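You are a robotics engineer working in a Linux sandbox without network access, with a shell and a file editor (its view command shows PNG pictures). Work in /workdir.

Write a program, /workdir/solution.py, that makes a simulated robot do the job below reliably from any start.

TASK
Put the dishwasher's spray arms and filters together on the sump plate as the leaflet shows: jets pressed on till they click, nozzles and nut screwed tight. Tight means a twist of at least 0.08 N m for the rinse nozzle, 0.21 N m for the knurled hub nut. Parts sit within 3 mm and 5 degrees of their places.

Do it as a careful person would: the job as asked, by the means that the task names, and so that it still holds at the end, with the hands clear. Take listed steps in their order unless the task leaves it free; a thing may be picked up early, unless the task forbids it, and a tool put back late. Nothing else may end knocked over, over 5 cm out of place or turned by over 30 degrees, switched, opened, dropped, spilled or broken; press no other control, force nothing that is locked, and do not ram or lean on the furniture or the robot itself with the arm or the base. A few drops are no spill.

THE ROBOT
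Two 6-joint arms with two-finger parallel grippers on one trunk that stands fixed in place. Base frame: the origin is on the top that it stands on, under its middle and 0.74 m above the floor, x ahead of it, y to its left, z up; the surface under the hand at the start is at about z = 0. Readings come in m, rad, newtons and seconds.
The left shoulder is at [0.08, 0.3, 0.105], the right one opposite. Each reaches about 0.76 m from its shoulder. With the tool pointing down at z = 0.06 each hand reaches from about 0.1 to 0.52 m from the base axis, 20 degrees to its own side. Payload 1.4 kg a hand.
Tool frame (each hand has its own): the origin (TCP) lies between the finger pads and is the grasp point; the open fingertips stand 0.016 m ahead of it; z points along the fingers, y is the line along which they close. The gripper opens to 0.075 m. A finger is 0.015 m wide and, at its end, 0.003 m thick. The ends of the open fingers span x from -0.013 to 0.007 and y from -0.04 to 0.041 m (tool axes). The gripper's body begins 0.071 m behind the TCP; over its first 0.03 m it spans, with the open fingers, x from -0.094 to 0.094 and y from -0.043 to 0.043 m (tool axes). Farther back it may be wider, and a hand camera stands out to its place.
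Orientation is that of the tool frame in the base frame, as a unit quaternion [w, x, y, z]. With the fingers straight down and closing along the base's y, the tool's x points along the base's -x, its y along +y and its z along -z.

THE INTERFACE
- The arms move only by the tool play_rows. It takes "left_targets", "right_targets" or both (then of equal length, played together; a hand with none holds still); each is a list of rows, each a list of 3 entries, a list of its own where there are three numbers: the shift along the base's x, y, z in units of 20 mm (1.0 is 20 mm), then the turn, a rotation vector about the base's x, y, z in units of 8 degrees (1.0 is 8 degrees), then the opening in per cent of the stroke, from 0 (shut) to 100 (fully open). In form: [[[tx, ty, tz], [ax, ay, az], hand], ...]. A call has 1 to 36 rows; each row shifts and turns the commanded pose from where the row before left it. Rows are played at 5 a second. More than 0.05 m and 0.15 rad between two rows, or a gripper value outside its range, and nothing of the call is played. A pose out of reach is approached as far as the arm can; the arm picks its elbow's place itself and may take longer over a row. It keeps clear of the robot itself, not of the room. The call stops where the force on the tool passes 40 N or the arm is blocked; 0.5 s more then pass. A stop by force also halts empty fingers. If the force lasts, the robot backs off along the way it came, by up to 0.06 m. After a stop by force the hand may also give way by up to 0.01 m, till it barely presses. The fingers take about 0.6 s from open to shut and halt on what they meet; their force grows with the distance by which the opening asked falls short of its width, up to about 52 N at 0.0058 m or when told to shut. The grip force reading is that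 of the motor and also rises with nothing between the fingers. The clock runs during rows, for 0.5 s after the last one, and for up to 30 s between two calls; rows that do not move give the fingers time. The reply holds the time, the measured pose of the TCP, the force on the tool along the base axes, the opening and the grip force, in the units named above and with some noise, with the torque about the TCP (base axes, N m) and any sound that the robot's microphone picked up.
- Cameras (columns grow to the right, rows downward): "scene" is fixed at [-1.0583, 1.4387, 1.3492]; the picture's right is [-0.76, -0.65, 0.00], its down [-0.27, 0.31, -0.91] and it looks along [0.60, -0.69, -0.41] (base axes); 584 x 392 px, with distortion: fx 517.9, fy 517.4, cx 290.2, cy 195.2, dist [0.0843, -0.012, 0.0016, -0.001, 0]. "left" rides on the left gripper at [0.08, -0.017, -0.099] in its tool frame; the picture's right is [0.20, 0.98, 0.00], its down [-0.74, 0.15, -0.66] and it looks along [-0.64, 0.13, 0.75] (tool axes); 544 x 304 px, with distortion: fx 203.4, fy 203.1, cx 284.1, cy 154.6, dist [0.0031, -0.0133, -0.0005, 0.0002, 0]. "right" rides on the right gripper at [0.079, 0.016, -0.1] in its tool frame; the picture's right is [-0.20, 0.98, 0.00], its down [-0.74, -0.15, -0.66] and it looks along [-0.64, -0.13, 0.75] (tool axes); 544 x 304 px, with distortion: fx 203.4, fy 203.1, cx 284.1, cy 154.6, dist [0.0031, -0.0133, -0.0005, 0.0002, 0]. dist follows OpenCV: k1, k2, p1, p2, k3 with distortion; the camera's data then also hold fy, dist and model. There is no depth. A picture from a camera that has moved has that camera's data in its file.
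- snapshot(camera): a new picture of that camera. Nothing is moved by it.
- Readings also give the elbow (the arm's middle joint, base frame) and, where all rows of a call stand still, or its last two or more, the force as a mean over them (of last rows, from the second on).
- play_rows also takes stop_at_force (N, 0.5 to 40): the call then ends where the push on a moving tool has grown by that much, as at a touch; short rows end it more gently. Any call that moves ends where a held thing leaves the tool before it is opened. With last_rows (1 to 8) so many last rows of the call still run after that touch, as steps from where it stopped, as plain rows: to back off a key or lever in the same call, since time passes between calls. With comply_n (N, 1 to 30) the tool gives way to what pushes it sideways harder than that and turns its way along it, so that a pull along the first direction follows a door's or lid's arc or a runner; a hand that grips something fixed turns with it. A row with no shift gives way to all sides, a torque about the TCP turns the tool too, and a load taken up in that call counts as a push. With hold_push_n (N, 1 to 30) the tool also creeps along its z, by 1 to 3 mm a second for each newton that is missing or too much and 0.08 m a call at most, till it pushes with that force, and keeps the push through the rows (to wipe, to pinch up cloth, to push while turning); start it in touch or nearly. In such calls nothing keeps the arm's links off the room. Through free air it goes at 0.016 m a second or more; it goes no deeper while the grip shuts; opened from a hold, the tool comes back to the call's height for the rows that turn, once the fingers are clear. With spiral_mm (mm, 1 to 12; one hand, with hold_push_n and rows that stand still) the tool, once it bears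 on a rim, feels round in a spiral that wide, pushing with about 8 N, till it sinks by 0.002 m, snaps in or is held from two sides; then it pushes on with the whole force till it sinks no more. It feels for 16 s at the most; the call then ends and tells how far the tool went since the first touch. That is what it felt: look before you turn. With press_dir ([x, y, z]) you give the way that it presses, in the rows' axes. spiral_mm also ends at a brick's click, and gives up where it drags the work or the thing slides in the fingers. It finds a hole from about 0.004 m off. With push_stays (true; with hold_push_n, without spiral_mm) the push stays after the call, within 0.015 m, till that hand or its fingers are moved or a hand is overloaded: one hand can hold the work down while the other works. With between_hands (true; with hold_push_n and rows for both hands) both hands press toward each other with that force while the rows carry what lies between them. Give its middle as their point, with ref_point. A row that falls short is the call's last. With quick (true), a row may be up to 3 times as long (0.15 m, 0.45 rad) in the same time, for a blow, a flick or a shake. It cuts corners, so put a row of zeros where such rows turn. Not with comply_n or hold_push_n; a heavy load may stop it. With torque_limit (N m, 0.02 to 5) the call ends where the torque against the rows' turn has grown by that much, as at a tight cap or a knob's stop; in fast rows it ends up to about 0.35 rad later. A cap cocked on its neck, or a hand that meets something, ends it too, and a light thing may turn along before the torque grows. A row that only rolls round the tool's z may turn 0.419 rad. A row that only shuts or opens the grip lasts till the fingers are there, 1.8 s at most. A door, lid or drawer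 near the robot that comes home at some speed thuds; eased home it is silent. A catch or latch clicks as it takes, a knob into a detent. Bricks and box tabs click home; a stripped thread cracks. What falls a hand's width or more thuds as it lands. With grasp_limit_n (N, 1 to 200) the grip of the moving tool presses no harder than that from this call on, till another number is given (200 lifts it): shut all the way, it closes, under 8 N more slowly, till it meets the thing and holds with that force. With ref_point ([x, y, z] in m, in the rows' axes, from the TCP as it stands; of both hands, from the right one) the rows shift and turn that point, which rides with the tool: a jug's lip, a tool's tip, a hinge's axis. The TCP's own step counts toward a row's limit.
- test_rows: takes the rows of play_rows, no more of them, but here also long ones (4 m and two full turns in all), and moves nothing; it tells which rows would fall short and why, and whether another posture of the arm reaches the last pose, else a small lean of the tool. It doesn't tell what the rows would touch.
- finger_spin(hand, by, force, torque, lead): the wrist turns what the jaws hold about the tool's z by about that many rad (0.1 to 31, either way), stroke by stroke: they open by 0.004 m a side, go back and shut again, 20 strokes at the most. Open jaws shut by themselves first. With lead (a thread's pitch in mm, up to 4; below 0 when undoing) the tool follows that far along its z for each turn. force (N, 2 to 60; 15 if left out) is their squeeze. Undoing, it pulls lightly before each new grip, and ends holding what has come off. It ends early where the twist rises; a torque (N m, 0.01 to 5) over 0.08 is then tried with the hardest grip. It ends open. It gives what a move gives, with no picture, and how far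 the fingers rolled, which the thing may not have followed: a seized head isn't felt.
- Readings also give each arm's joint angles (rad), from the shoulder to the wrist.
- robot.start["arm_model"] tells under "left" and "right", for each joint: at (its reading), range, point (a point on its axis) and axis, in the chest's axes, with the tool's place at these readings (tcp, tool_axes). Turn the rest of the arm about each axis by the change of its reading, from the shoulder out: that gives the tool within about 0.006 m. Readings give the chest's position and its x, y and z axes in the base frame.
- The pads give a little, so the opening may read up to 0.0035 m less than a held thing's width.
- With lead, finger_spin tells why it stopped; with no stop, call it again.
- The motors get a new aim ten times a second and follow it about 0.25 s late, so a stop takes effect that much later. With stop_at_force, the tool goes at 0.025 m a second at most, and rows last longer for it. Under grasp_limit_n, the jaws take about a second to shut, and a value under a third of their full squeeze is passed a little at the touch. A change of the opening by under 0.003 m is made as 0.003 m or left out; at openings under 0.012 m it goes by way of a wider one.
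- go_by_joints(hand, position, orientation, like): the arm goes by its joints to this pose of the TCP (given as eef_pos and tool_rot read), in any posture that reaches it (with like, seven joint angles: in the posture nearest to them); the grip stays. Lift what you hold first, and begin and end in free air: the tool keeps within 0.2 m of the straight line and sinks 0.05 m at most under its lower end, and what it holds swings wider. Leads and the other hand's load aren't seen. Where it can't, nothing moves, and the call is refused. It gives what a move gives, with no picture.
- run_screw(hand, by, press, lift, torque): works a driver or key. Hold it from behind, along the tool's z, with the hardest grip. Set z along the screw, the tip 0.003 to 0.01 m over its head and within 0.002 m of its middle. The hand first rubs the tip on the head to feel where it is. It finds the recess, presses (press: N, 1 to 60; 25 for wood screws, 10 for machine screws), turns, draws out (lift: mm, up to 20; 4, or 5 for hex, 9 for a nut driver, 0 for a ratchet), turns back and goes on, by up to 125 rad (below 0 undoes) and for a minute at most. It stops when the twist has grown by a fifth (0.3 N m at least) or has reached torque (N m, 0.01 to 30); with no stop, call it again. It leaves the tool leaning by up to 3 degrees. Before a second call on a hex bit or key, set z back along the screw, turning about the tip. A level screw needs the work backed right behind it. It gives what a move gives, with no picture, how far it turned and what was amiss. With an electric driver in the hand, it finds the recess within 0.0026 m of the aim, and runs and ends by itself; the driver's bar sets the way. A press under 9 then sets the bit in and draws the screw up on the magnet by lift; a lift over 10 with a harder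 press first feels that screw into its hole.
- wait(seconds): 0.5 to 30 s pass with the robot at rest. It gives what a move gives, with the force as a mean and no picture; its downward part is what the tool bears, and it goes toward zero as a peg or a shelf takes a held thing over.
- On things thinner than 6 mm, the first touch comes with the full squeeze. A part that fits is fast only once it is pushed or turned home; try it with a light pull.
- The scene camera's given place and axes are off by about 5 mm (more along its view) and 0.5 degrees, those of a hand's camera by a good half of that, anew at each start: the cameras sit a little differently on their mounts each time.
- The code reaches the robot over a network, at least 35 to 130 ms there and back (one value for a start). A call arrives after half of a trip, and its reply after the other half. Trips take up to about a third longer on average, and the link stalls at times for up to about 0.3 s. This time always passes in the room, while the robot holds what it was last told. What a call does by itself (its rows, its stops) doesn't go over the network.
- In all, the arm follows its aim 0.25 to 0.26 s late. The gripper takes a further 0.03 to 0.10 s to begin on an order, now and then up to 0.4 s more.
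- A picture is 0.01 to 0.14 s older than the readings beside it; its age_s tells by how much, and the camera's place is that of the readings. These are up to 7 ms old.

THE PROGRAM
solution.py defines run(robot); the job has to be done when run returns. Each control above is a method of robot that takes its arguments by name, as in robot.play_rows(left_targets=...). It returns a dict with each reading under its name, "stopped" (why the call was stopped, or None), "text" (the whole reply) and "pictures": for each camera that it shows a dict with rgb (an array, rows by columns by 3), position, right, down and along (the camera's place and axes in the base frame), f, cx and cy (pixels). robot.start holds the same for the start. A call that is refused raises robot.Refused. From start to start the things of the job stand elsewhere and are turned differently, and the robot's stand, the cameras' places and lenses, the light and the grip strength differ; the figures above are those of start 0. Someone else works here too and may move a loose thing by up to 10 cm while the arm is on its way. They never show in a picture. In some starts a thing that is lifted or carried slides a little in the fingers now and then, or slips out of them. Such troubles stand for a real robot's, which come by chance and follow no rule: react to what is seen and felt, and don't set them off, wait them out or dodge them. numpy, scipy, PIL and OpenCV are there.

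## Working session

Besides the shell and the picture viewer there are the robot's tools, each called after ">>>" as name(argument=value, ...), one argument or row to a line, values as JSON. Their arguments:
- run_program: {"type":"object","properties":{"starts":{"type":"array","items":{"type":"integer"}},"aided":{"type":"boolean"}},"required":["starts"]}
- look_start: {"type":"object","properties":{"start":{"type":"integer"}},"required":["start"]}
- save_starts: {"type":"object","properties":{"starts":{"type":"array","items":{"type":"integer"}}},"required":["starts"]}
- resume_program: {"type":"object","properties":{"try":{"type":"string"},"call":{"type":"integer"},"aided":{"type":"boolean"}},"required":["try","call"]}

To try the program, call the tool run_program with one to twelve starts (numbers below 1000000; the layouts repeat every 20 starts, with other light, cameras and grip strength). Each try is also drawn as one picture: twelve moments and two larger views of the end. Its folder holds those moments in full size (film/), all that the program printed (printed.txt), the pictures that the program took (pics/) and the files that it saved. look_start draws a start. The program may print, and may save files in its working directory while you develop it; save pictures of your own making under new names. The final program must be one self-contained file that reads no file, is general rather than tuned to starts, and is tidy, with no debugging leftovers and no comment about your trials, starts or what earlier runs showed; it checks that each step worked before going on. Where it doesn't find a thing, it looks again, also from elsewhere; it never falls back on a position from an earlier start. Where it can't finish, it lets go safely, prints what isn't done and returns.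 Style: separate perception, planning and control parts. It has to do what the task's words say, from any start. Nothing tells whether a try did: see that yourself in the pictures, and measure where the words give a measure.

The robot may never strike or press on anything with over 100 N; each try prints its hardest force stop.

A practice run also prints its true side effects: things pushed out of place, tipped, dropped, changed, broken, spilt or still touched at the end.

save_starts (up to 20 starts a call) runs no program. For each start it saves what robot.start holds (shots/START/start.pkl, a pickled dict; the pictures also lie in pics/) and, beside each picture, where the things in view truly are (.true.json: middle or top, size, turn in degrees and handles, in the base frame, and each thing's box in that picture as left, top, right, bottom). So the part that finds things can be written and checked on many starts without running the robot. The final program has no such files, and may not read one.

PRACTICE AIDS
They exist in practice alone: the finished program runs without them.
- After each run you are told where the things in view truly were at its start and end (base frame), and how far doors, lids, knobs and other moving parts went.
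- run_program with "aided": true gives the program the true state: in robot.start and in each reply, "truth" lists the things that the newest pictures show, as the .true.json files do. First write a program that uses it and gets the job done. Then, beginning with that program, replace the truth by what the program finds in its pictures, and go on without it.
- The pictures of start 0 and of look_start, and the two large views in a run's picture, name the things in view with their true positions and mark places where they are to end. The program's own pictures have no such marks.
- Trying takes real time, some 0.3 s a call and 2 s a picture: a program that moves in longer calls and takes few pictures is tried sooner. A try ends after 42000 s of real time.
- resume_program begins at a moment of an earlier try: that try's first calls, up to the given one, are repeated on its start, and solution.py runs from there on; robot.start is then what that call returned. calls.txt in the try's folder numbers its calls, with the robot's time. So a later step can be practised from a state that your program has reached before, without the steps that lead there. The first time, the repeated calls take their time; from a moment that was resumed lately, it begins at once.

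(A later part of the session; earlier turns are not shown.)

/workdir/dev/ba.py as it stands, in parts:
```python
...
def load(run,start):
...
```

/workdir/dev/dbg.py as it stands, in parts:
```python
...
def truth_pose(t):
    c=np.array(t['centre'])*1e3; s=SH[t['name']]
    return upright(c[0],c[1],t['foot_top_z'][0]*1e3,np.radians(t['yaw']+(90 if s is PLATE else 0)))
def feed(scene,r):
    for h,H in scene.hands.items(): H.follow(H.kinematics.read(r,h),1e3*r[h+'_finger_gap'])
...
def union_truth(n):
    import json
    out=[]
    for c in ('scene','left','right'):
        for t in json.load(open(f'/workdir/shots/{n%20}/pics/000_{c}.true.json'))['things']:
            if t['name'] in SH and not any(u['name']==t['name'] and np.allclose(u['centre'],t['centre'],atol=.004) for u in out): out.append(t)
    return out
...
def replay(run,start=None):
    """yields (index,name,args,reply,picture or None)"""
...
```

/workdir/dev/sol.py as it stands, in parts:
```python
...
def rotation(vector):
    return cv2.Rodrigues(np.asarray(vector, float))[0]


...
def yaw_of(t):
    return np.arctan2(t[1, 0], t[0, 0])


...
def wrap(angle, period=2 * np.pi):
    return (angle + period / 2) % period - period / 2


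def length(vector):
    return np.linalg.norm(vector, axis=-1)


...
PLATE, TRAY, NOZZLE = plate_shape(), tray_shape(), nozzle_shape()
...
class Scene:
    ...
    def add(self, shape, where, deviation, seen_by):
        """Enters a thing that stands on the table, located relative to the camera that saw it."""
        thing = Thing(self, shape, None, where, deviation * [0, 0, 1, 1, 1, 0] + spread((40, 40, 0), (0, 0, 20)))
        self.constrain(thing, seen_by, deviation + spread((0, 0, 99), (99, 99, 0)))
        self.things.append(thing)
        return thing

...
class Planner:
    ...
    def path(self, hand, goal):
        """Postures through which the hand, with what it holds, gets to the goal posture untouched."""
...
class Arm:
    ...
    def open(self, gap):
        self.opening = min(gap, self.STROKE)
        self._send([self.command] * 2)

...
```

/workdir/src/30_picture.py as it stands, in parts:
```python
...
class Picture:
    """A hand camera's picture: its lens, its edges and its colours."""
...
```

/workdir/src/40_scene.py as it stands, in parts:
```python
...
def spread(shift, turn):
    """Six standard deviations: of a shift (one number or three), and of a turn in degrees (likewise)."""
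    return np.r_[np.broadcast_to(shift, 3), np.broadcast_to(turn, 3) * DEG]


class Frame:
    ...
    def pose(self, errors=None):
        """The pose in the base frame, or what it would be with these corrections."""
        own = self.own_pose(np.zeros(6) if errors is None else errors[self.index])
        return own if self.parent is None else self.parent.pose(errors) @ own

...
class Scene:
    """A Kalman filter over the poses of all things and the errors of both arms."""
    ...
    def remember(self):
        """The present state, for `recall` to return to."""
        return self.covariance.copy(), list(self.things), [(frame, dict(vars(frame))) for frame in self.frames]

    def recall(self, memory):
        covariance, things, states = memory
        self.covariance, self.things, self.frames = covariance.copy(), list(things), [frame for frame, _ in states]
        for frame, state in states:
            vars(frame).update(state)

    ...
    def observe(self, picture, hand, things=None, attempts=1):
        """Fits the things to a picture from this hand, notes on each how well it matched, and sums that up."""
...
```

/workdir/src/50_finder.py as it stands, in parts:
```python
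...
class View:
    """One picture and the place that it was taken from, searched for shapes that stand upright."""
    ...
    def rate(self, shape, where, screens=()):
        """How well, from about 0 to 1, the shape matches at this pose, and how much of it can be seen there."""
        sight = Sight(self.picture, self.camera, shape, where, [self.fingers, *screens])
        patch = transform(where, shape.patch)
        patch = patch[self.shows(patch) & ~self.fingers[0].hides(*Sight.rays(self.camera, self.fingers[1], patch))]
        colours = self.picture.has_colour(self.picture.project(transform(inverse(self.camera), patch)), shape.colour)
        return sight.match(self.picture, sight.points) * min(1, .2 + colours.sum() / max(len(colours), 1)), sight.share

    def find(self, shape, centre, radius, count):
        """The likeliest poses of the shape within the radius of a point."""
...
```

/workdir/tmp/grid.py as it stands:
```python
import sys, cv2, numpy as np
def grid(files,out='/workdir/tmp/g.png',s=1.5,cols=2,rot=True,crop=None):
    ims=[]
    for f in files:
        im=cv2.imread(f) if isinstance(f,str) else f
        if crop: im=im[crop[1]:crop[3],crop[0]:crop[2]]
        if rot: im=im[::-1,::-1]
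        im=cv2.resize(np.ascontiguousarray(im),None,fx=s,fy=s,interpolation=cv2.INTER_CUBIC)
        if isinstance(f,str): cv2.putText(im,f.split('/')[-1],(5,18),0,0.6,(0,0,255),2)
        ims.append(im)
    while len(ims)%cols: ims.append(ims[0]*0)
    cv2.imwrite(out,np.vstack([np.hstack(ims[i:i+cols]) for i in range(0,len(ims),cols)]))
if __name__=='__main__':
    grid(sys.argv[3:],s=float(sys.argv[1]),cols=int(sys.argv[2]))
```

>>> run_program(
  starts=[0,1,2,6,8,10,11,12,16,17,9,15],
)

```text
start 0: the program ran to its end; ended at 51 s after 38 calls; force stops 0; side effects: none; picture: runs/020_start0/film.png
truly, at the start (base frame, m): sump plate middle [0.335, -0.058, 0.07], turned -91.0 degrees; filter cup middle [0.45, 0.295, 0.025], turned -90.0 degrees; filter cup middle [0.445, -0.385, 0.025], turned -90.0 degrees; overflow pipe middle [0.445, -0.452, 0.051], turned -90.0 degrees; bearing bush middle [0.388, 0.318, 0.01], turned -90.0 degrees; wash arm middle [0.35, 0.178, 0.017], turned 0.0 degrees; spacer sleeve middle [0.388, 0.258, 0.016], turned -90.0 degrees; rinse arm middle [0.35, -0.315, 0.015], turned 0.0 degrees; top collar middle [0.36, -0.392, 0.008], turned -90.0 degrees; knurled hub nut middle [0.36, -0.454, 0.012], turned -90.0 degrees; wash jet middle [0.288, 0.32, 0.013], turned -90.0 degrees; wash jet middle [0.334, 0.32, 0.013], turned -90.0 degrees; wash jet middle [0.334, 0.265, 0.013], turned -90.0 degrees; rinse nozzle middle [0.245, -0.392, 0.013], turned -90.0 degrees; rinse nozzle middle [0.245, -0.452, 0.013], turned -90.0 degrees; rinse nozzle middle [0.3, -0.392, 0.013], turned -90.0 degrees
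truly, at the end (base frame, m): sump plate middle [0.335, -0.058, 0.07], turned -91.0 degrees; filter cup middle [0.45, 0.295, 0.025], turned -90.0 degrees; filter cup middle [0.445, -0.385, 0.025], turned -90.0 degrees; overflow pipe middle [0.445, -0.452, 0.051], turned -90.0 degrees; bearing bush middle [0.388, 0.318, 0.01], turned -90.0 degrees; wash arm middle [0.35, 0.178, 0.017], turned 0.0 degrees; spacer sleeve middle [0.388, 0.258, 0.016], turned -90.0 degrees; rinse arm middle [0.35, -0.315, 0.015], turned 0.0 degrees; top collar middle [0.36, -0.392, 0.008], turned -90.0 degrees; knurled hub nut middle [0.36, -0.454, 0.012], turned -90.0 degrees; wash jet middle [0.242, 0.32, 0.013], turned -90.0 degrees; wash jet middle [0.242, 0.265, 0.013], turned -90.0 degrees; wash jet middle [0.288, 0.32, 0.013], turned -90.0 degrees; wash jet middle [0.288, 0.265, 0.013], turned -90.0 degrees; wash jet middle [0.334, 0.32, 0.013], turned -90.0 degrees; wash jet middle [0.334, 0.265, 0.013], turned -90.0 degrees

start 1: the program ran to its end; ended at 50 s after 38 calls; force stops 0; side effects: none; picture: runs/020_start1/film.png
truly, at the start (base frame, m): sump plate middle [0.32, -0.02, 0.07], turned -90.0 degrees; filter cup middle [0.45, 0.345, 0.025], turned -90.0 degrees; filter cup middle [0.445, -0.335, 0.025], turned -90.0 degrees; overflow pipe middle [0.445, -0.402, 0.051], turned -90.0 degrees; bearing bush middle [0.388, 0.368, 0.01], turned -90.0 degrees; wash arm middle [0.35, 0.228, 0.017], turned 0.0 degrees; spacer sleeve middle [0.377, 0.276, 0.016], turned 1.0 degrees; rinse arm middle [0.35, -0.265, 0.015], turned 0.0 degrees; top collar middle [0.342, -0.317, 0.008], turned -54.0 degrees; knurled hub nut middle [0.36, -0.404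, 0.012], turned -90.0 degrees; wash jet middle [0.242, 0.37, 0.013], turned -90.0 degrees; wash jet middle [0.242, 0.315, 0.013], turned -90.0 degrees; wash jet middle [0.288, 0.37, 0.013], turned -90.0 degrees; wash jet middle [0.288, 0.315, 0.013], turned -90.0 degrees; wash jet middle [0.334, 0.37, 0.013], turned -90.0 degrees; wash jet middle [0.334, 0.315, 0.013], turned -90.0 degrees
truly, at the end (base frame, m): sump plate middle [0.32, -0.02, 0.07], turned -90.0 degrees; filter cup middle [0.45, 0.345, 0.025], turned -90.0 degrees; filter cup middle [0.445, -0.335, 0.025], turned -90.0 degrees; overflow pipe middle [0.445, -0.402, 0.051], turned -90.0 degrees; bearing bush middle [0.388, 0.368, 0.01], turned -90.0 degrees; wash arm middle [0.35, 0.228, 0.017], turned 0.0 degrees; spacer sleeve middle [0.377, 0.276, 0.016], turned 1.0 degrees; rinse arm middle [0.35, -0.265, 0.015], turned 0.0 degrees; top collar middle [0.342, -0.317, 0.008], turned -54.0 degrees; knurled hub nut middle [0.36, -0.404, 0.012], turned -90.0 degrees; wash jet middle [0.242, 0.37, 0.013], turned -90.0 degrees; wash jet middle [0.242, 0.315, 0.013], turned -90.0 degrees; wash jet middle [0.288, 0.37, 0.013], turned -90.0 degrees; wash jet middle [0.288, 0.315, 0.013], turned -90.0 degrees; wash jet middle [0.334, 0.37, 0.013], turned -90.0 degrees; wash jet middle [0.334, 0.315, 0.013], turned -90.0 degrees

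start 2: the program ran to its end; ended at 49 s after 38 calls; force stops 0; side effects: none; picture: runs/020_start2/film.png
truly, at the start (base frame, m): sump plate middle [0.338, -0.08, 0.07], turned -95.0 degrees; filter cup middle [0.45, 0.295, 0.025], turned -90.0 degrees; filter cup middle [0.445, -0.385, 0.025], turned -90.0 degrees; overflow pipe middle [0.445, -0.452, 0.051], turned -90.0 degrees; bearing bush middle [0.388, 0.318, 0.01], turned -90.0 degrees; wash arm middle [0.35, 0.178, 0.017], turned 0.0 degrees; spacer sleeve middle [0.31, 0.223, 0.016], turned 85.0 degrees; rinse arm middle [0.35, -0.315, 0.015], turned 0.0 degrees; top collar middle [0.353, -0.372, 0.008], turned -25.0 degrees; knurled hub nut middle [0.36, -0.454, 0.012], turned -90.0 degrees; wash jet middle [0.242, 0.32, 0.013], turned -90.0 degrees; wash jet middle [0.242, 0.265, 0.013], turned -90.0 degrees; wash jet middle [0.288, 0.32, 0.013], turned -90.0 degrees; wash jet middle [0.288, 0.265, 0.013], turned -90.0 degrees; wash jet middle [0.334, 0.32, 0.013], turned -90.0 degrees; wash jet middle [0.339, 0.289, 0.013], turned 82.0 degrees
truly, at the end (base frame, m): sump plate middle [0.338, -0.08, 0.07], turned -95.0 degrees; filter cup middle [0.45, 0.295, 0.025], turned -90.0 degrees; filter cup middle [0.445, -0.385, 0.025], turned -90.0 degrees; overflow pipe middle [0.445, -0.452, 0.051], turned -90.0 degrees; bearing bush middle [0.388, 0.318, 0.01], turned -90.0 degrees; wash arm middle [0.35, 0.178, 0.017], turned 0.0 degrees; spacer sleeve middle [0.31, 0.223, 0.016], turned 85.0 degrees; rinse arm middle [0.35, -0.315, 0.015], turned 0.0 degrees; top collar middle [0.353, -0.372, 0.008], turned -25.0 degrees; knurled hub nut middle [0.36, -0.454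, 0.012], turned -90.0 degrees; wash jet middle [0.242, 0.32, 0.013], turned -90.0 degrees; wash jet middle [0.242, 0.265, 0.013], turned -90.0 degrees; wash jet middle [0.288, 0.32, 0.013], turned -90.0 degrees; wash jet middle [0.288, 0.265, 0.013], turned -90.0 degrees; wash jet middle [0.334, 0.32, 0.013], turned -90.0 degrees; wash jet middle [0.339, 0.289, 0.013], turned 82.0 degrees

start 6: the program ran to its end; ended at 52 s after 38 calls; force stops 0; side effects: none; picture: runs/020_start6/film.png
truly, at the start (base frame, m): sump plate middle [0.335, 0.023, 0.07], turned -91.0 degrees; filter cup middle [0.45, 0.395, 0.025], turned -90.0 degrees; filter cup middle [0.445, -0.285, 0.025], turned -90.0 degrees; overflow pipe middle [0.445, -0.352, 0.051], turned -90.0 degrees; bearing bush middle [0.388, 0.418, 0.01], turned -90.0 degrees; wash arm middle [0.35, 0.278, 0.017], turned 0.0 degrees; spacer sleeve middle [0.388, 0.358, 0.016], turned -90.0 degrees; rinse arm middle [0.35, -0.215, 0.015], turned 0.0 degrees; top collar middle [0.36, -0.292, 0.008], turned -90.0 degrees; knurled hub nut middle [0.36, -0.354, 0.012], turned -90.0 degrees; wash jet middle [0.242, 0.42, 0.013], turned -90.0 degrees; wash jet middle [0.242, 0.365, 0.013], turned -90.0 degrees; wash jet middle [0.288, 0.42, 0.013], turned -90.0 degrees; wash jet middle [0.288, 0.365, 0.013], turned -90.0 degrees; wash jet middle [0.334, 0.42, 0.013], turned -90.0 degrees; wash jet middle [0.334, 0.365, 0.013], turned -90.0 degrees
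truly, at the end (base frame, m): sump plate middle [0.335, 0.023, 0.07], turned -91.0 degrees; filter cup middle [0.45, 0.395, 0.025], turned -90.0 degrees; filter cup middle [0.445, -0.285, 0.025], turned -90.0 degrees; overflow pipe middle [0.445, -0.352, 0.051], turned -90.0 degrees; bearing bush middle [0.388, 0.418, 0.01], turned -90.0 degrees; wash arm middle [0.35, 0.278, 0.017], turned 0.0 degrees; spacer sleeve middle [0.388, 0.358, 0.016], turned -90.0 degrees; rinse arm middle [0.35, -0.215, 0.015], turned 0.0 degrees; top collar middle [0.36, -0.292, 0.008], turned -90.0 degrees; knurled hub nut middle [0.36, -0.354, 0.012], turned -90.0 degrees; wash jet middle [0.242, 0.42, 0.013], turned -90.0 degrees; wash jet middle [0.242, 0.365, 0.013], turned -90.0 degrees; wash jet middle [0.288, 0.42, 0.013], turned -90.0 degrees; wash jet middle [0.288, 0.365, 0.013], turned -90.0 degrees; wash jet middle [0.334, 0.42, 0.013], turned -90.0 degrees; wash jet middle [0.334, 0.365, 0.013], turned -90.0 degrees

start 8: the program ran to its end; ended at 51 s after 38 calls; force stops 0; side effects: none; picture: runs/020_start8/film.png
truly, at the start (base frame, m): sump plate middle [0.333, 0.045, 0.07], turned -88.0 degrees; filter cup middle [0.45, 0.395, 0.025], turned -90.0 degrees; filter cup middle [0.445, -0.285, 0.025], turned -90.0 degrees; overflow pipe middle [0.445, -0.352, 0.051], turned -90.0 degrees; bearing bush middle [0.388, 0.418, 0.01], turned -90.0 degrees; wash arm middle [0.35, 0.278, 0.017], turned 0.0 degrees; spacer sleeve middle [0.388, 0.358, 0.016], turned -90.0 degrees; rinse arm middle [0.35, -0.215, 0.015], turned 0.0 degrees; top collar middle [0.36, -0.292, 0.008], turned -90.0 degrees; knurled hub nut middle [0.36,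 -0.354, 0.012], turned -90.0 degrees; wash jet middle [0.288, 0.42, 0.013], turned -90.0 degrees; wash jet middle [0.288, 0.365, 0.013], turned -90.0 degrees; wash jet middle [0.334, 0.42, 0.013], turned -90.0 degrees; wash jet middle [0.334, 0.365, 0.013], turned -90.0 degrees; rinse nozzle middle [0.3, -0.292, 0.013], turned -90.0 degrees; rinse nozzle middle [0.3, -0.352, 0.013], turned -90.0 degrees
truly, at the end (base frame, m): sump plate middle [0.333, 0.045, 0.07], turned -88.0 degrees; filter cup middle [0.45, 0.395, 0.025], turned -90.0 degrees; filter cup middle [0.445, -0.285, 0.025], turned -90.0 degrees; overflow pipe middle [0.445, -0.352, 0.051], turned -90.0 degrees; bearing bush middle [0.388, 0.418, 0.01], turned -90.0 degrees; wash arm middle [0.35, 0.278, 0.017], turned 0.0 degrees; spacer sleeve middle [0.388, 0.358, 0.016], turned -90.0 degrees; rinse arm middle [0.35, -0.215, 0.015], turned 0.0 degrees; top collar middle [0.36, -0.292, 0.008], turned -90.0 degrees; knurled hub nut middle [0.36, -0.354, 0.012], turned -90.0 degrees; wash jet middle [0.242, 0.365, 0.013], turned -90.0 degrees; wash jet middle [0.288, 0.42, 0.013], turned -90.0 degrees; wash jet middle [0.288, 0.365, 0.013], turned -90.0 degrees; wash jet middle [0.334, 0.42, 0.013], turned -90.0 degrees; wash jet middle [0.334, 0.365, 0.013], turned -90.0 degrees; rinse nozzle middle [0.245, -0.292, 0.013], turned -90.0 degrees

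start 10: the program ran to its end; ended at 50 s after 38 calls; force stops 0; side effects: none; picture: runs/020_start10/film.png
truly, at the start (base frame, m): sump plate middle [0.286, -0.155, 0.07], turned -92.0 degrees; filter cup middle [0.411, 0.202, 0.025], turned -91.0 degrees; filter cup middle [0.392, -0.478, 0.025], turned -91.0 degrees; overflow pipe middle [0.39, -0.545, 0.051], turned -91.0 degrees; bearing bush middle [0.349, 0.226, 0.01], turned -91.0 degrees; wash arm middle [0.308, 0.087, 0.017], turned -1.0 degrees; spacer sleeve middle [0.344, 0.147, 0.016], turned -76.0 degrees; rinse arm middle [0.298, -0.406, 0.015], turned -1.0 degrees; top collar middle [0.337, -0.501, 0.008], turned -174.0 degrees; knurled hub nut middle [0.305, -0.545, 0.012], turned -91.0 degrees; wash jet middle [0.203, 0.231, 0.013], turned -91.0 degrees; wash jet middle [0.202, 0.176, 0.013], turned -91.0 degrees; wash jet middle [0.249, 0.23, 0.013], turned -91.0 degrees; wash jet middle [0.248, 0.175, 0.013], turned -91.0 degrees; wash jet middle [0.295, 0.229, 0.013], turned -91.0 degrees; wash jet middle [0.294, 0.174, 0.013], turned -91.0 degrees
truly, at the end (base frame, m): sump plate middle [0.286, -0.155, 0.07], turned -92.0 degrees; filter cup middle [0.411, 0.202, 0.025], turned -91.0 degrees; filter cup middle [0.392, -0.478, 0.025], turned -91.0 degrees; overflow pipe middle [0.39, -0.545, 0.051], turned -91.0 degrees; bearing bush middle [0.349, 0.226, 0.01], turned -91.0 degrees; wash arm middle [0.308, 0.087, 0.017], turned -1.0 degrees; spacer sleeve middle [0.344, 0.147, 0.016], turned -76.0 degrees; rinse arm middle [0.298, -0.406, 0.015], turned -1.0 degrees; top collar middle [0.337, -0.501, 0.008], turned -174.0 degrees; knurled hub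 nut middle [0.305, -0.545, 0.012], turned -91.0 degrees; wash jet middle [0.203, 0.231, 0.013], turned -91.0 degrees; wash jet middle [0.202, 0.176, 0.013], turned -91.0 degrees; wash jet middle [0.249, 0.23, 0.013], turned -91.0 degrees; wash jet middle [0.248, 0.175, 0.013], turned -91.0 degrees; wash jet middle [0.295, 0.229, 0.013], turned -91.0 degrees; wash jet middle [0.294, 0.174, 0.013], turned -91.0 degrees

start 11: the program ran to its end; ended at 50 s after 38 calls; force stops 0; side effects: none; picture: runs/020_start11/film.png
truly, at the start (base frame, m): sump plate middle [0.333, -0.026, 0.07], turned -89.0 degrees; filter cup middle [0.457, 0.344, 0.025], turned -92.0 degrees; filter cup middle [0.431, -0.336, 0.025], turned -92.0 degrees; overflow pipe middle [0.429, -0.403, 0.051], turned -92.0 degrees; bearing bush middle [0.396, 0.369, 0.01], turned -92.0 degrees; wash arm middle [0.354, 0.23, 0.017], turned -2.0 degrees; spacer sleeve middle [0.369, 0.287, 0.016], turned 24.0 degrees; rinse arm middle [0.338, -0.263, 0.015], turned -2.0 degrees; top collar middle [0.346, -0.34, 0.008], turned -92.0 degrees; knurled hub nut middle [0.344, -0.402, 0.012], turned -92.0 degrees; wash jet middle [0.25, 0.375, 0.013], turned -92.0 degrees; wash jet middle [0.248, 0.32, 0.013], turned -92.0 degrees; wash jet middle [0.296, 0.374, 0.013], turned -92.0 degrees; wash jet middle [0.294, 0.319, 0.013], turned -92.0 degrees; wash jet middle [0.342, 0.372, 0.013], turned -92.0 degrees; wash jet middle [0.319, 0.288, 0.013], turned -168.0 degrees
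truly, at the end (base frame, m): sump plate middle [0.333, -0.026, 0.07], turned -89.0 degrees; filter cup middle [0.457, 0.344, 0.025], turned -92.0 degrees; filter cup middle [0.431, -0.336, 0.025], turned -92.0 degrees; overflow pipe middle [0.429, -0.403, 0.051], turned -92.0 degrees; bearing bush middle [0.396, 0.369, 0.01], turned -92.0 degrees; wash arm middle [0.354, 0.23, 0.017], turned -2.0 degrees; spacer sleeve middle [0.369, 0.287, 0.016], turned 24.0 degrees; rinse arm middle [0.338, -0.263, 0.015], turned -2.0 degrees; top collar middle [0.346, -0.34, 0.008], turned -92.0 degrees; knurled hub nut middle [0.344, -0.402, 0.012], turned -92.0 degrees; wash jet middle [0.25, 0.375, 0.013], turned -92.0 degrees; wash jet middle [0.248, 0.32, 0.013], turned -92.0 degrees; wash jet middle [0.296, 0.374, 0.013], turned -92.0 degrees; wash jet middle [0.294, 0.319, 0.013], turned -92.0 degrees; wash jet middle [0.342, 0.372, 0.013], turned -92.0 degrees; wash jet middle [0.319, 0.288, 0.013], turned -168.0 degrees

start 12: the program ran to its end; ended at 51 s after 38 calls; force stops 0; side effects: none; picture: runs/020_start12/film.png
truly, at the start (base frame, m): sump plate middle [0.32, 0.03, 0.07], turned -90.0 degrees; filter cup middle [0.46, 0.395, 0.025], turned -91.0 degrees; filter cup middle [0.443, -0.285, 0.025], turned -91.0 degrees; overflow pipe middle [0.441, -0.352, 0.051], turned -91.0 degrees; bearing bush middle [0.399, 0.419, 0.01], turned -91.0 degrees; wash arm middle [0.358, 0.28, 0.017], turned -1.0 degrees; spacer sleeve middle [0.397, 0.359, 0.016], turned -91.0 degrees; rinse arm middle [0.349, -0.213, 0.015], turned -1.0 degrees; top collar middle [0.357, -0.29, 0.008], turned -91.0 degrees; knurled hub nut middle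 [0.356, -0.352, 0.012], turned -91.0 degrees; wash jet middle [0.299, 0.423, 0.013], turned -91.0 degrees; wash jet middle [0.298, 0.368, 0.013], turned -91.0 degrees; wash jet middle [0.345, 0.422, 0.013], turned -91.0 degrees; wash jet middle [0.385, 0.322, 0.013], turned 170.0 degrees; rinse nozzle middle [0.297, -0.289, 0.013], turned -91.0 degrees; rinse nozzle middle [0.296, -0.349, 0.013], turned -91.0 degrees
truly, at the end (base frame, m): sump plate middle [0.32, 0.03, 0.07], turned -90.0 degrees; filter cup middle [0.46, 0.395, 0.025], turned -91.0 degrees; filter cup middle [0.443, -0.285, 0.025], turned -91.0 degrees; overflow pipe middle [0.441, -0.352, 0.051], turned -91.0 degrees; bearing bush middle [0.399, 0.419, 0.01], turned -91.0 degrees; wash arm middle [0.358, 0.28, 0.017], turned -1.0 degrees; spacer sleeve middle [0.397, 0.359, 0.016], turned -91.0 degrees; rinse arm middle [0.349, -0.213, 0.015], turned -1.0 degrees; top collar middle [0.357, -0.29, 0.008], turned -91.0 degrees; knurled hub nut middle [0.356, -0.352, 0.012], turned -91.0 degrees; wash jet middle [0.298, 0.368, 0.013], turned -91.0 degrees; wash jet middle [0.385, 0.322, 0.013], turned 170.0 degrees; rinse nozzle middle [0.242, -0.288, 0.013], turned -91.0 degrees; rinse nozzle middle [0.241, -0.348, 0.013], turned -91.0 degrees; rinse nozzle middle [0.297, -0.289, 0.013], turned -91.0 degrees; rinse nozzle middle [0.296, -0.349, 0.013], turned -91.0 degrees

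start 16: the program ran to its end; ended at 51 s after 38 calls; force stops 0; side effects: none; picture: runs/020_start16/film.png
truly, at the start (base frame, m): sump plate middle [0.335, -0.026, 0.07], turned -85.0 degrees; filter cup middle [0.45, 0.345, 0.025], turned -90.0 degrees; filter cup middle [0.445, -0.335, 0.025], turned -90.0 degrees; overflow pipe middle [0.445, -0.402, 0.051], turned -90.0 degrees; bearing bush middle [0.388, 0.368, 0.01], turned -90.0 degrees; wash arm middle [0.35, 0.228, 0.017], turned 0.0 degrees; spacer sleeve middle [0.388, 0.308, 0.016], turned -90.0 degrees; rinse arm middle [0.353, -0.246, 0.015], turned -179.0 degrees; top collar middle [0.349, -0.318, 0.008], turned 12.0 degrees; knurled hub nut middle [0.36, -0.404, 0.012], turned -90.0 degrees; wash jet middle [0.242, 0.37, 0.013], turned -90.0 degrees; wash jet middle [0.242, 0.315, 0.013], turned -90.0 degrees; wash jet middle [0.288, 0.37, 0.013], turned -90.0 degrees; wash jet middle [0.288, 0.315, 0.013], turned -90.0 degrees; wash jet middle [0.334, 0.37, 0.013], turned -90.0 degrees; wash jet middle [0.334, 0.315, 0.013], turned -90.0 degrees
truly, at the end (base frame, m): sump plate middle [0.335, -0.026, 0.07], turned -85.0 degrees; filter cup middle [0.45, 0.345, 0.025], turned -90.0 degrees; filter cup middle [0.445, -0.335, 0.025], turned -90.0 degrees; overflow pipe middle [0.445, -0.402, 0.051], turned -90.0 degrees; bearing bush middle [0.388, 0.368, 0.01], turned -90.0 degrees; wash arm middle [0.35, 0.228, 0.017], turned 0.0 degrees; spacer sleeve middle [0.388, 0.308, 0.016], turned -90.0 degrees; rinse arm middle [0.353, -0.246, 0.015], turned -179.0 degrees; top collar middle [0.349, -0.318, 0.008], turned 12.0 degrees; knurled hub nut middle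 [0.36, -0.404, 0.012], turned -90.0 degrees; wash jet middle [0.242, 0.37, 0.013], turned -90.0 degrees; wash jet middle [0.242, 0.315, 0.013], turned -90.0 degrees; wash jet middle [0.288, 0.37, 0.013], turned -90.0 degrees; wash jet middle [0.288, 0.315, 0.013], turned -90.0 degrees; wash jet middle [0.334, 0.37, 0.013], turned -90.0 degrees; wash jet middle [0.334, 0.315, 0.013], turned -90.0 degrees

start 17: the program ran to its end; ended at 51 s after 38 calls; force stops 0; side effects: none; picture: runs/020_start17/film.png
truly, at the start (base frame, m): sump plate middle [0.337, -0.11, 0.07], turned -89.0 degrees; filter cup middle [0.453, 0.251, 0.025], turned -90.0 degrees; filter cup middle [0.445, -0.429, 0.025], turned -90.0 degrees; overflow pipe middle [0.445, -0.496, 0.051], turned -90.0 degrees; bearing bush middle [0.391, 0.274, 0.01], turned -90.0 degrees; wash arm middle [0.352, 0.135, 0.017], turned 0.0 degrees; spacer sleeve middle [0.391, 0.214, 0.016], turned -90.0 degrees; rinse arm middle [0.35, -0.358, 0.015], turned 0.0 degrees; top collar middle [0.36, -0.435, 0.008], turned -90.0 degrees; knurled hub nut middle [0.36, -0.497, 0.012], turned -90.0 degrees; wash jet middle [0.245, 0.277, 0.013], turned -90.0 degrees; wash jet middle [0.291, 0.277, 0.013], turned -90.0 degrees; wash jet middle [0.337, 0.277, 0.013], turned -90.0 degrees; wash jet middle [0.361, 0.178, 0.013], turned -60.0 degrees; rinse nozzle middle [0.245, -0.435, 0.013], turned -90.0 degrees; rinse nozzle middle [0.245, -0.495, 0.013], turned -90.0 degrees
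truly, at the end (base frame, m): sump plate middle [0.337, -0.11, 0.07], turned -89.0 degrees; filter cup middle [0.453, 0.251, 0.025], turned -90.0 degrees; filter cup middle [0.445, -0.429, 0.025], turned -90.0 degrees; overflow pipe middle [0.445, -0.496, 0.051], turned -90.0 degrees; bearing bush middle [0.391, 0.274, 0.01], turned -90.0 degrees; wash arm middle [0.352, 0.135, 0.017], turned 0.0 degrees; spacer sleeve middle [0.391, 0.214, 0.016], turned -90.0 degrees; rinse arm middle [0.35, -0.358, 0.015], turned 0.0 degrees; top collar middle [0.36, -0.435, 0.008], turned -90.0 degrees; knurled hub nut middle [0.36, -0.497, 0.012], turned -90.0 degrees; wash jet middle [0.245, 0.277, 0.013], turned -90.0 degrees; wash jet middle [0.244, 0.222, 0.013], turned -90.0 degrees; wash jet middle [0.291, 0.277, 0.013], turned -90.0 degrees; wash jet middle [0.29, 0.222, 0.013], turned -90.0 degrees; wash jet middle [0.337, 0.277, 0.013], turned -90.0 degrees; wash jet middle [0.361, 0.178, 0.013], turned -60.0 degrees

start 9: the program ran to its end; ended at 49 s after 38 calls; force stops 0; side effects: none; picture: runs/020_start9/film.png
truly, at the start (base frame, m): sump plate middle [0.339, -0.012, 0.07], turned -94.0 degrees; filter cup middle [0.45, 0.345, 0.025], turned -90.0 degrees; filter cup middle [0.445, -0.335, 0.025], turned -90.0 degrees; overflow pipe middle [0.445, -0.402, 0.051], turned -90.0 degrees; bearing bush middle [0.388, 0.368, 0.01], turned -90.0 degrees; wash arm middle [0.35, 0.228, 0.017], turned 0.0 degrees; spacer sleeve middle [0.388, 0.28, 0.016], turned 111.0 degrees; rinse arm middle [0.35, -0.265, 0.015], turned 0.0 degrees; top collar middle [0.391, -0.353, 0.008], turned 21.0 degrees; knurled hub nut middle [0.36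, -0.404, 0.012], turned -90.0 degrees; wash jet middle [0.242, 0.37, 0.013], turned -90.0 degrees; wash jet middle [0.242, 0.315, 0.013], turned -90.0 degrees; wash jet middle [0.288, 0.37, 0.013], turned -90.0 degrees; wash jet middle [0.288, 0.315, 0.013], turned -90.0 degrees; wash jet middle [0.334, 0.37, 0.013], turned -90.0 degrees; wash jet middle [0.307, 0.285, 0.013], turned 1.0 degrees
truly, at the end (base frame, m): sump plate middle [0.339, -0.012, 0.07], turned -94.0 degrees; filter cup middle [0.45, 0.345, 0.025], turned -90.0 degrees; filter cup middle [0.445, -0.335, 0.025], turned -90.0 degrees; overflow pipe middle [0.445, -0.402, 0.051], turned -90.0 degrees; bearing bush middle [0.388, 0.368, 0.01], turned -90.0 degrees; wash arm middle [0.35, 0.228, 0.017], turned 0.0 degrees; spacer sleeve middle [0.388, 0.28, 0.016], turned 111.0 degrees; rinse arm middle [0.35, -0.265, 0.015], turned 0.0 degrees; top collar middle [0.391, -0.353, 0.008], turned 21.0 degrees; knurled hub nut middle [0.36, -0.404, 0.012], turned -90.0 degrees; wash jet middle [0.242, 0.37, 0.013], turned -90.0 degrees; wash jet middle [0.242, 0.315, 0.013], turned -90.0 degrees; wash jet middle [0.288, 0.37, 0.013], turned -90.0 degrees; wash jet middle [0.288, 0.315, 0.013], turned -90.0 degrees; wash jet middle [0.334, 0.37, 0.013], turned -90.0 degrees; wash jet middle [0.307, 0.285, 0.013], turned 1.0 degrees

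start 15: the program ran to its end; ended at 50 s after 38 calls; force stops 0; side effects: none; picture: runs/020_start15/film.png
truly, at the start (base frame, m): sump plate middle [0.32, -0.02, 0.07], turned -90.0 degrees; filter cup middle [0.45, 0.345, 0.025], turned -90.0 degrees; filter cup middle [0.445, -0.335, 0.025], turned -90.0 degrees; overflow pipe middle [0.445, -0.402, 0.051], turned -90.0 degrees; bearing bush middle [0.388, 0.368, 0.01], turned -90.0 degrees; wash arm middle [0.35, 0.228, 0.017], turned 0.0 degrees; spacer sleeve middle [0.388, 0.308, 0.016], turned -90.0 degrees; rinse arm middle [0.35, -0.265, 0.015], turned 0.0 degrees; top collar middle [0.393, -0.33, 0.008], turned -105.0 degrees; knurled hub nut middle [0.36, -0.404, 0.012], turned -90.0 degrees; wash jet middle [0.242, 0.37, 0.013], turned -90.0 degrees; wash jet middle [0.242, 0.315, 0.013], turned -90.0 degrees; wash jet middle [0.288, 0.37, 0.013], turned -90.0 degrees; wash jet middle [0.288, 0.315, 0.013], turned -90.0 degrees; wash jet middle [0.334, 0.37, 0.013], turned -90.0 degrees; wash jet middle [0.334, 0.315, 0.013], turned -90.0 degrees
truly, at the end (base frame, m): sump plate middle [0.32, -0.02, 0.07], turned -90.0 degrees; filter cup middle [0.45, 0.345, 0.025], turned -90.0 degrees; filter cup middle [0.445, -0.335, 0.025], turned -90.0 degrees; overflow pipe middle [0.445, -0.402, 0.051], turned -90.0 degrees; bearing bush middle [0.388, 0.368, 0.01], turned -90.0 degrees; wash arm middle [0.35, 0.228, 0.017], turned 0.0 degrees; spacer sleeve middle [0.388, 0.308, 0.016], turned -90.0 degrees; rinse arm middle [0.35, -0.265, 0.015], turned 0.0 degrees; top collar middle [0.393, -0.33, 0.008], turned -105.0 degrees; knurled hub nut middle [0.36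, -0.404, 0.012], turned -90.0 degrees; wash jet middle [0.242, 0.37, 0.013], turned -90.0 degrees; wash jet middle [0.242, 0.315, 0.013], turned -90.0 degrees; wash jet middle [0.288, 0.37, 0.013], turned -90.0 degrees; wash jet middle [0.288, 0.315, 0.013], turned -90.0 degrees; wash jet middle [0.334, 0.37, 0.013], turned -90.0 degrees; wash jet middle [0.334, 0.315, 0.013], turned -90.0 degrees
```

```bash
cd /workdir; python3 tmp/grid.py 0.9 4 $(ls runs/020_start10/pics/*left.png | tail -9) $(ls runs/020_start10/pics/*right.png | tail -9)
```

```text
(no output)
```

View /workdir/tmp/g.png

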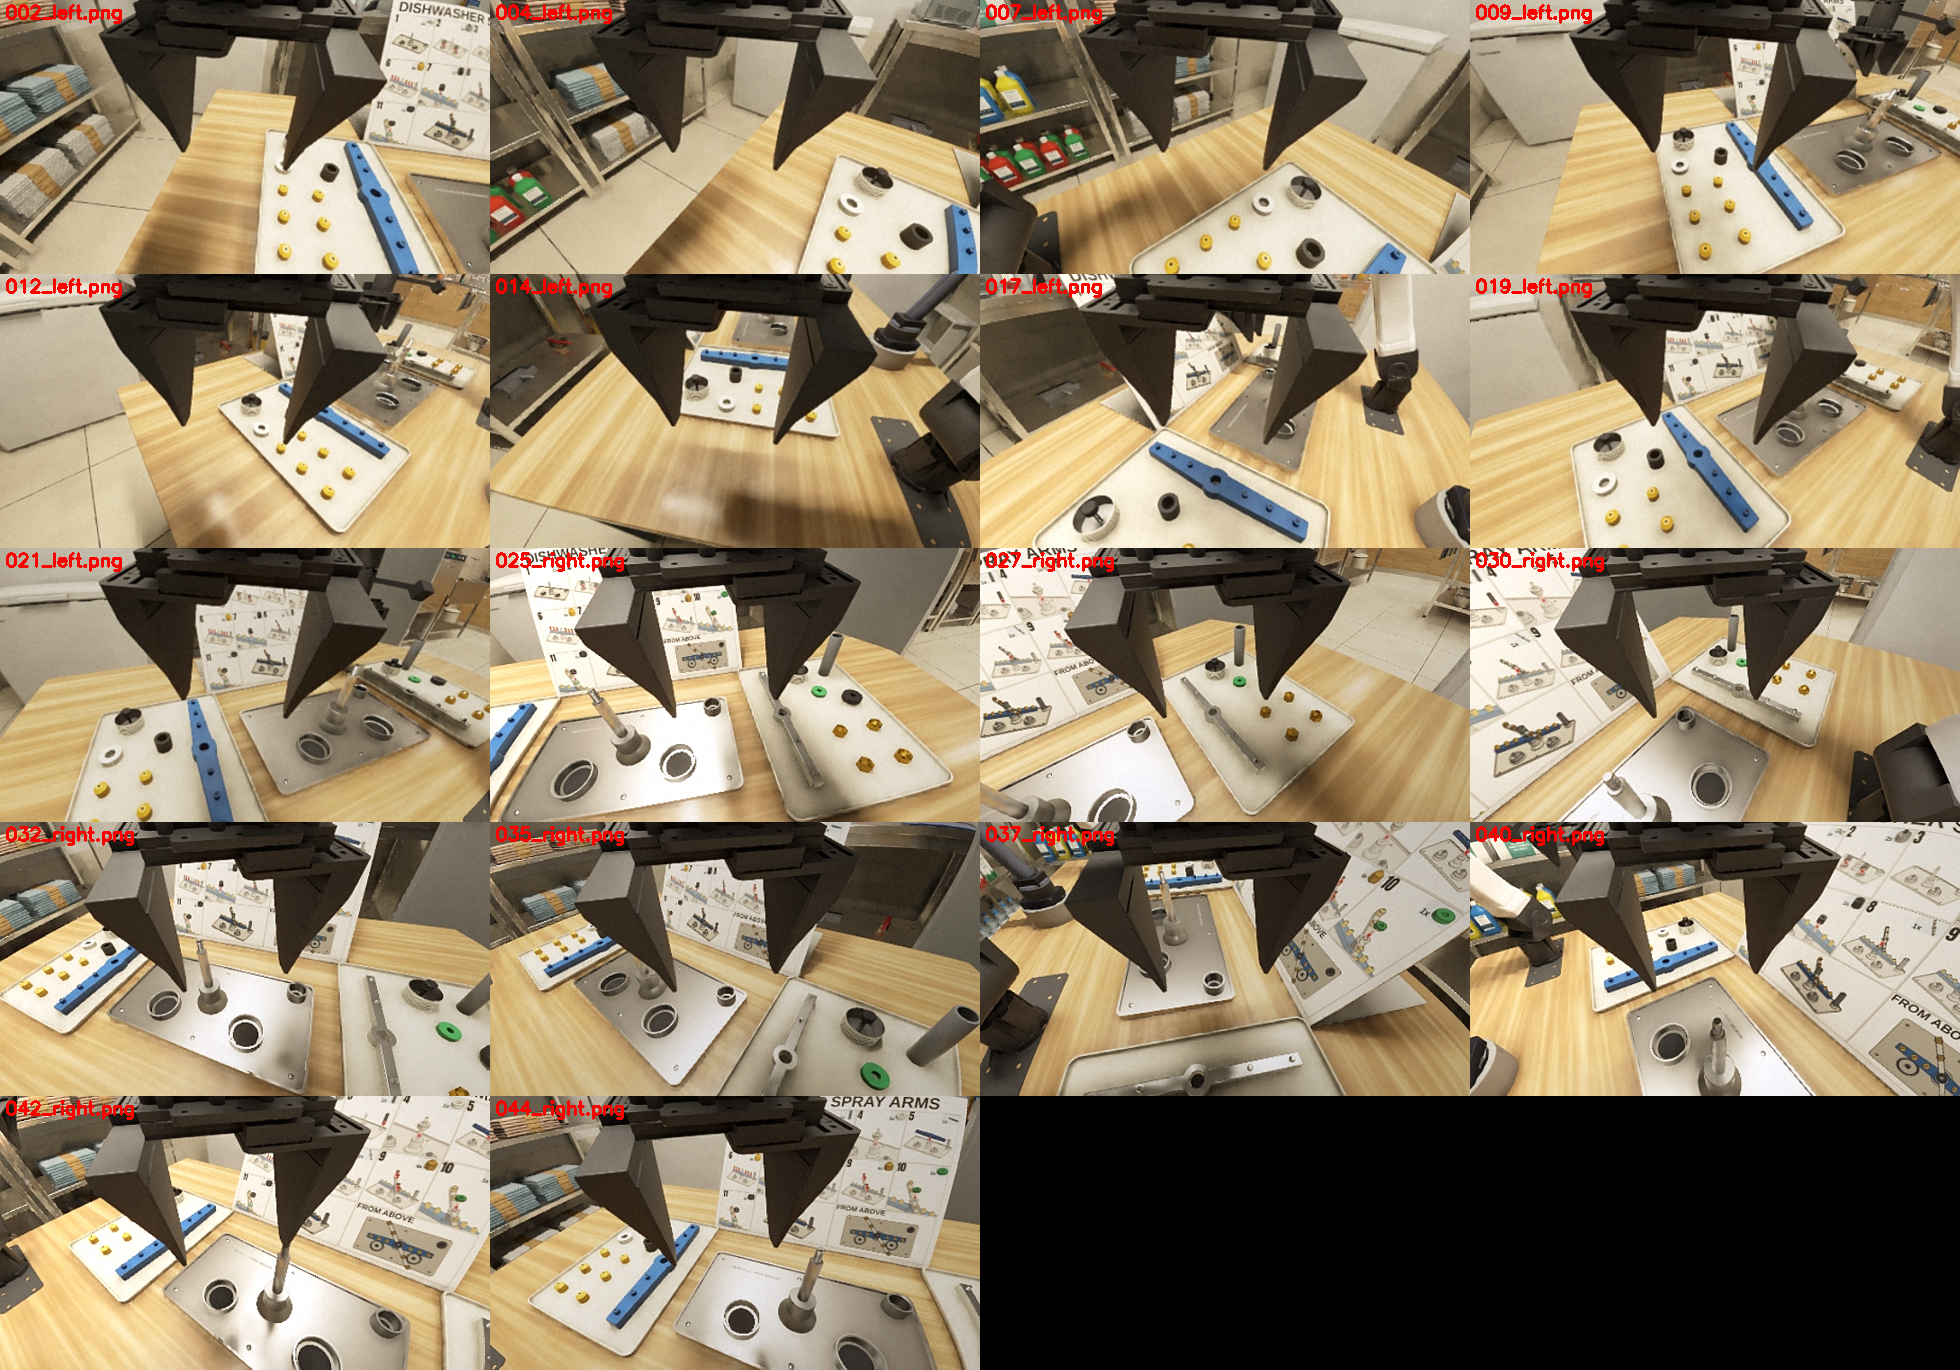

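```bash
cd /workdir; cat >> dev/dbg.py <<'E'
def tray_truth(n):
    T=union_truth(n); out={}
    for side,nom,ref in (('left',(350,290),(450,345)),('right',(350,-330),(445,-335))):
        c=[t for t in T if t['name']=='filter cup' and (t['centre'][1]>0)==(side=='left')][0]
        out[side]=np.array(c['centre'][:2])*1e3+(rotation([0,0,np.radians(c['yaw']+90)])[:2,:2]@(np.array(nom)-ref))
    return out
def first_scene(run,s):
    import glob
    d=glob.glob('/workdir/runs/%03d_start%d'%(run,s))[0]; st=pickle.load(open(d+'/log.pkl','rb'))[0][2]
    st['pictures']={h:{**p,'rgb':cv2.imread(f'{d}/pics/000_{h}.png')[:,:,::-1]} for h,p in st['pictures'].items()}
    sc=Scene(st); feed(sc,st)
    for h,H in sc.hands.items(): sc.observe(Picture(st['pictures'][h]),H,[H.fingers])
    return sc
E
cat > tmp/t4.py <<'E'
import sys; sys.path.insert(0,'dev')
from dbg import *
def anchor(sc,pic,H,shape,centre,radius):
    v=View(sc,pic,H); c=v.find(shape,np.array(centre,float),radius,8)
    c=sorted(c,key=lambda w:-np.prod(v.rate(shape,w)))[:6]
    mem=sc.remember(); res=[]
    for w in c:
        th=sc.add(shape,w,spread((12,12,.1),(.05,.05,4)),H.camera)
        m=sc.observe(pic,H,sc.things+[H.fingers],2); m=sc.observe(pic,H,sc.things+[H.fingers],1)
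        res.append((m,th.fit,th.seen,th.pose())); sc.recall(mem)
    return res
for s in eval(sys.argv[1]):
    sc=first_scene(20,s); mem=sc.remember(); cnt={'left':0,'right':0}; tt=tray_truth(s); pl=truth_pose([t for t in union_truth(s) if t['name']=='sump plate'][0])
    out={'left':[],'right':[]}
    for i,n,k,r,pic in replay(20,s):
        if pic is None: continue
        h=k['camera']; H=sc.hands[h]; cnt[h]+=1
        for shape,views in ((TRAY,(1,4,5)),(PLATE,(8,9))):
            if cnt[h] not in views: continue
            sc.recall(mem); feed(sc,r); y=H.kinematics.base[1]
            res=anchor(sc,pic,H,shape,(330,y*(shape is TRAY),0),230 if shape is TRAY else 180)
            t=tt[h] if shape is TRAY else pl[:2,3]
            ok=[length(w[:2,3]-t)<30 and (shape is TRAY or abs(wrap(yaw_of(w)-yaw_of(pl)))<.2) for *_,w in res]
            if not res: out[h].append('none'); continue
            b=int(np.argmax([x[1]*np.sqrt(x[2]) for x in res])); bad=max([x[1] for x,o in zip(res,ok) if not o],default=0)
            out[h].append('%s%d %s %.2f/%.2f bad %.2f'%(shape.name[0],cnt[h],'ok ' if ok[b] else 'BAD' if any(ok) else 'MIS',*res[b][1:3],bad))
    for h in out: print(s,h[0],' | '.join(out[h]),flush=True)
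E
(python3 tmp/t4.py 0,1,2,6,8,10 > tmp/a.txt &  python3 tmp/t4.py 11,12,16,17,9,15 > tmp/b.txt; wait); cat tmp/a.txt tmp/b.txt
```

```text
Traceback (most recent call last):
  File "/workdir/tmp/t4.py", line 20, in <module>
    sc.recall(mem); feed(sc,r); y=H.kinematics.base[1]
                    ~~~~^^^^^^
  File "/workdir/dev/dbg.py", line 16, in feed
    for h,H in scene.hands.items(): H.follow(H.kinematics.read(r,h),1e3*r[h+'_finger_gap'])
                                             ~~~~~~~~~~~~~~~~~^^^^^
  File "/workdir/dev/sol.py", line 156, in read
    posture = np.array(reply[side + '_joint angles'])[self.joints]
                       ~~~~~^^^^^^^^^^^^^^^^^^^^^^^^
KeyError: 'left_joint angles'
Traceback (most recent call last):
  File "/workdir/tmp/t4.py", line 20, in <module>
    sc.recall(mem); feed(sc,r); y=H.kinematics.base[1]
                    ~~~~^^^^^^
  File "/workdir/dev/dbg.py", line 16, in feed
    for h,H in scene.hands.items(): H.follow(H.kinematics.read(r,h),1e3*r[h+'_finger_gap'])
                                             ~~~~~~~~~~~~~~~~~^^^^^
  File "/workdir/dev/sol.py", line 156, in read
    posture = np.array(reply[side + '_joint angles'])[self.joints]
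                       ~~~~~^^^^^^^^^^^^^^^^^^^^^^^^
KeyError: 'left_joint angles'
```

```bash
cd /workdir; sed -i 's/        if pic is None: continue/        if pic is None: last=r; continue\n        r=last/' tmp/t4.py
(python3 tmp/t4.py 0,1,2,6,8,10 > tmp/a.txt &  python3 tmp/t4.py 11,12,16,17,9,15 > tmp/b.txt; wait); cat tmp/a.txt tmp/b.txt
```

```text
0 l t1 ok  0.61/0.77 bad 0.21 | t4 ok  0.57/0.76 bad 0.31 | t5 ok  0.60/0.77 bad 0.46 | s8 ok  0.58/0.65 bad 0.37 | s9 ok  0.59/0.79 bad 0.40
0 r t1 ok  0.57/0.89 bad 0.47 | t4 BAD 0.52/0.89 bad 0.52 | t5 MIS 0.54/0.89 bad 0.54 | s8 ok  0.58/0.92 bad 0.39 | s9 ok  0.59/0.99 bad 0.12
1 l t1 ok  0.53/0.80 bad 0.37 | t4 MIS 0.35/0.90 bad 0.35 | t5 ok  0.68/0.77 bad 0.39 | s8 ok  0.51/0.86 bad 0.35 | s9 ok  0.54/0.88 bad 0.32
1 r t1 ok  0.55/0.91 bad 0.35 | t4 BAD 0.46/0.94 bad 0.46 | t5 ok  0.67/0.66 bad 0.45 | s8 ok  0.50/0.92 bad 0.36 | s9 ok  0.48/0.98 bad 0.30
2 l t1 ok  0.53/0.77 bad 0.21 | t4 ok  0.57/0.73 bad 0.22 | t5 ok  0.59/0.85 bad 0.42 | s8 ok  0.48/0.76 bad 0.33 | s9 ok  0.51/0.93 bad 0.17
2 r t1 ok  0.53/0.91 bad 0.42 | t4 MIS 0.49/0.85 bad 0.49 | t5 MIS 0.54/0.91 bad 0.54 | s8 ok  0.52/0.95 bad 0.35 | s9 ok  0.57/0.90 bad 0.00
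6 l t1 ok  0.51/0.79 bad 0.38 | t4 ok  0.60/0.78 bad 0.43 | t5 MIS 0.44/0.86 bad 0.44 | s8 ok  0.51/0.82 bad 0.33 | s9 ok  0.56/0.82 bad 0.07
6 r t1 ok  0.59/0.83 bad 0.39 | t4 ok  0.64/0.76 bad 0.34 | t5 ok  0.66/0.79 bad 0.34 | s8 ok  0.57/0.89 bad 0.40 | s9 ok  0.56/0.98 bad 0.18
8 l t1 ok  0.47/0.84 bad 0.32 | t4 ok  0.57/0.66 bad 0.48 | t5 MIS 0.47/0.86 bad 0.47 | s8 ok  0.54/0.96 bad 0.34 | s9 ok  0.59/0.99 bad 0.18
8 r t1 ok  0.59/0.89 bad 0.53 | t4 ok  0.64/0.75 bad 0.33 | t5 ok  0.66/0.80 bad 0.34 | s8 ok  0.53/0.73 bad 0.39 | s9 ok  0.56/0.86 bad 0.17
10 l t1 ok  0.66/0.62 bad 0.34 | t4 ok  0.61/0.69 bad 0.24 | t5 ok  0.64/0.91 bad 0.52 | s8 ok  0.51/0.65 bad 0.13 | s9 ok  0.48/0.98 bad 0.31
10 r t1 ok  0.59/0.86 bad 0.52 | t4 MIS 0.51/0.86 bad 0.51 | t5 MIS 0.59/0.82 bad 0.59 | s8 ok  0.55/0.80 bad 0.34 | s9 ok  0.58/0.81 bad 0.19
11 l t1 ok  0.54/0.89 bad 0.36 | t4 ok  0.55/0.75 bad 0.40 | t5 ok  0.67/0.78 bad 0.44 | s8 ok  0.50/0.80 bad 0.31 | s9 ok  0.55/0.85 bad 0.34
11 r t1 ok  0.51/0.74 bad 0.39 | t4 MIS 0.44/0.94 bad 0.44 | t5 ok  0.60/0.66 bad 0.45 | s8 ok  0.53/0.91 bad 0.37 | s9 ok  0.53/0.98 bad 0.34
12 l t1 ok  0.48/0.92 bad 0.39 | t4 MIS 0.40/0.88 bad 0.40 | t5 ok  0.60/0.69 bad 0.44 | s8 ok  0.50/0.94 bad 0.08 | s9 ok  0.54/0.94 bad 0.18
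12 r t1 ok  0.62/0.89 bad 0.32 | t4 ok  0.63/0.77 bad 0.32 | t5 ok  0.66/0.81 bad 0.33 | s8 ok  0.53/0.84 bad 0.38 | s9 ok  0.54/0.95 bad 0.37
16 l t1 ok  0.47/0.90 bad 0.30 | t4 ok  0.52/0.74 bad 0.34 | t5 ok  0.67/0.77 bad 0.46 | s8 ok  0.45/0.86 bad 0.05 | s9 ok  0.54/0.86 bad 0.34
16 r t1 ok  0.55/0.81 bad 0.00 | t4 ok  0.54/0.71 bad 0.41 | t5 ok  0.60/0.70 bad 0.48 | s8 ok  0.52/0.91 bad 0.35 | s9 ok  0.54/0.98 bad 0.35
17 l t1 ok  0.60/0.80 bad 0.00 | t4 ok  0.58/0.89 bad 0.20 | t5 ok  0.65/0.95 bad 0.54 | s8 ok  0.56/0.49 bad 0.36 | s9 ok  0.57/0.82 bad 0.15
17 r t1 ok  0.58/0.90 bad 0.52 | t4 BAD 0.57/0.78 bad 0.57 | t5 MIS 0.50/0.92 bad 0.50 | s8 ok  0.56/0.96 bad 0.37 | s9 ok  0.60/0.90 bad 0.39
9 l t1 ok  0.52/0.80 bad 0.29 | t4 ok  0.52/0.67 bad 0.34 | t5 ok  0.59/0.74 bad 0.41 | s8 ok  0.55/0.90 bad 0.37 | s9 ok  0.55/0.91 bad 0.20
9 r t1 ok  0.58/0.85 bad 0.27 | t4 ok  0.59/0.66 bad 0.43 | t5 ok  0.67/0.69 bad 0.33 | s8 ok  0.55/0.90 bad 0.40 | s9 ok  0.56/0.98 bad 0.35
15 l t1 ok  0.53/0.89 bad 0.31 | t4 ok  0.55/0.75 bad 0.47 | t5 ok  0.65/0.77 bad 0.48 | s8 ok  0.52/0.78 bad 0.36 | s9 ok  0.53/0.85 bad 0.34
15 r t1 ok  0.54/0.82 bad 0.33 | t4 ok  0.59/0.69 bad 0.47 | t5 ok  0.66/0.71 bad 0.45 | s8 ok  0.52/0.90 bad 0.37 | s9 ok  0.52/0.98 bad 0.33
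```

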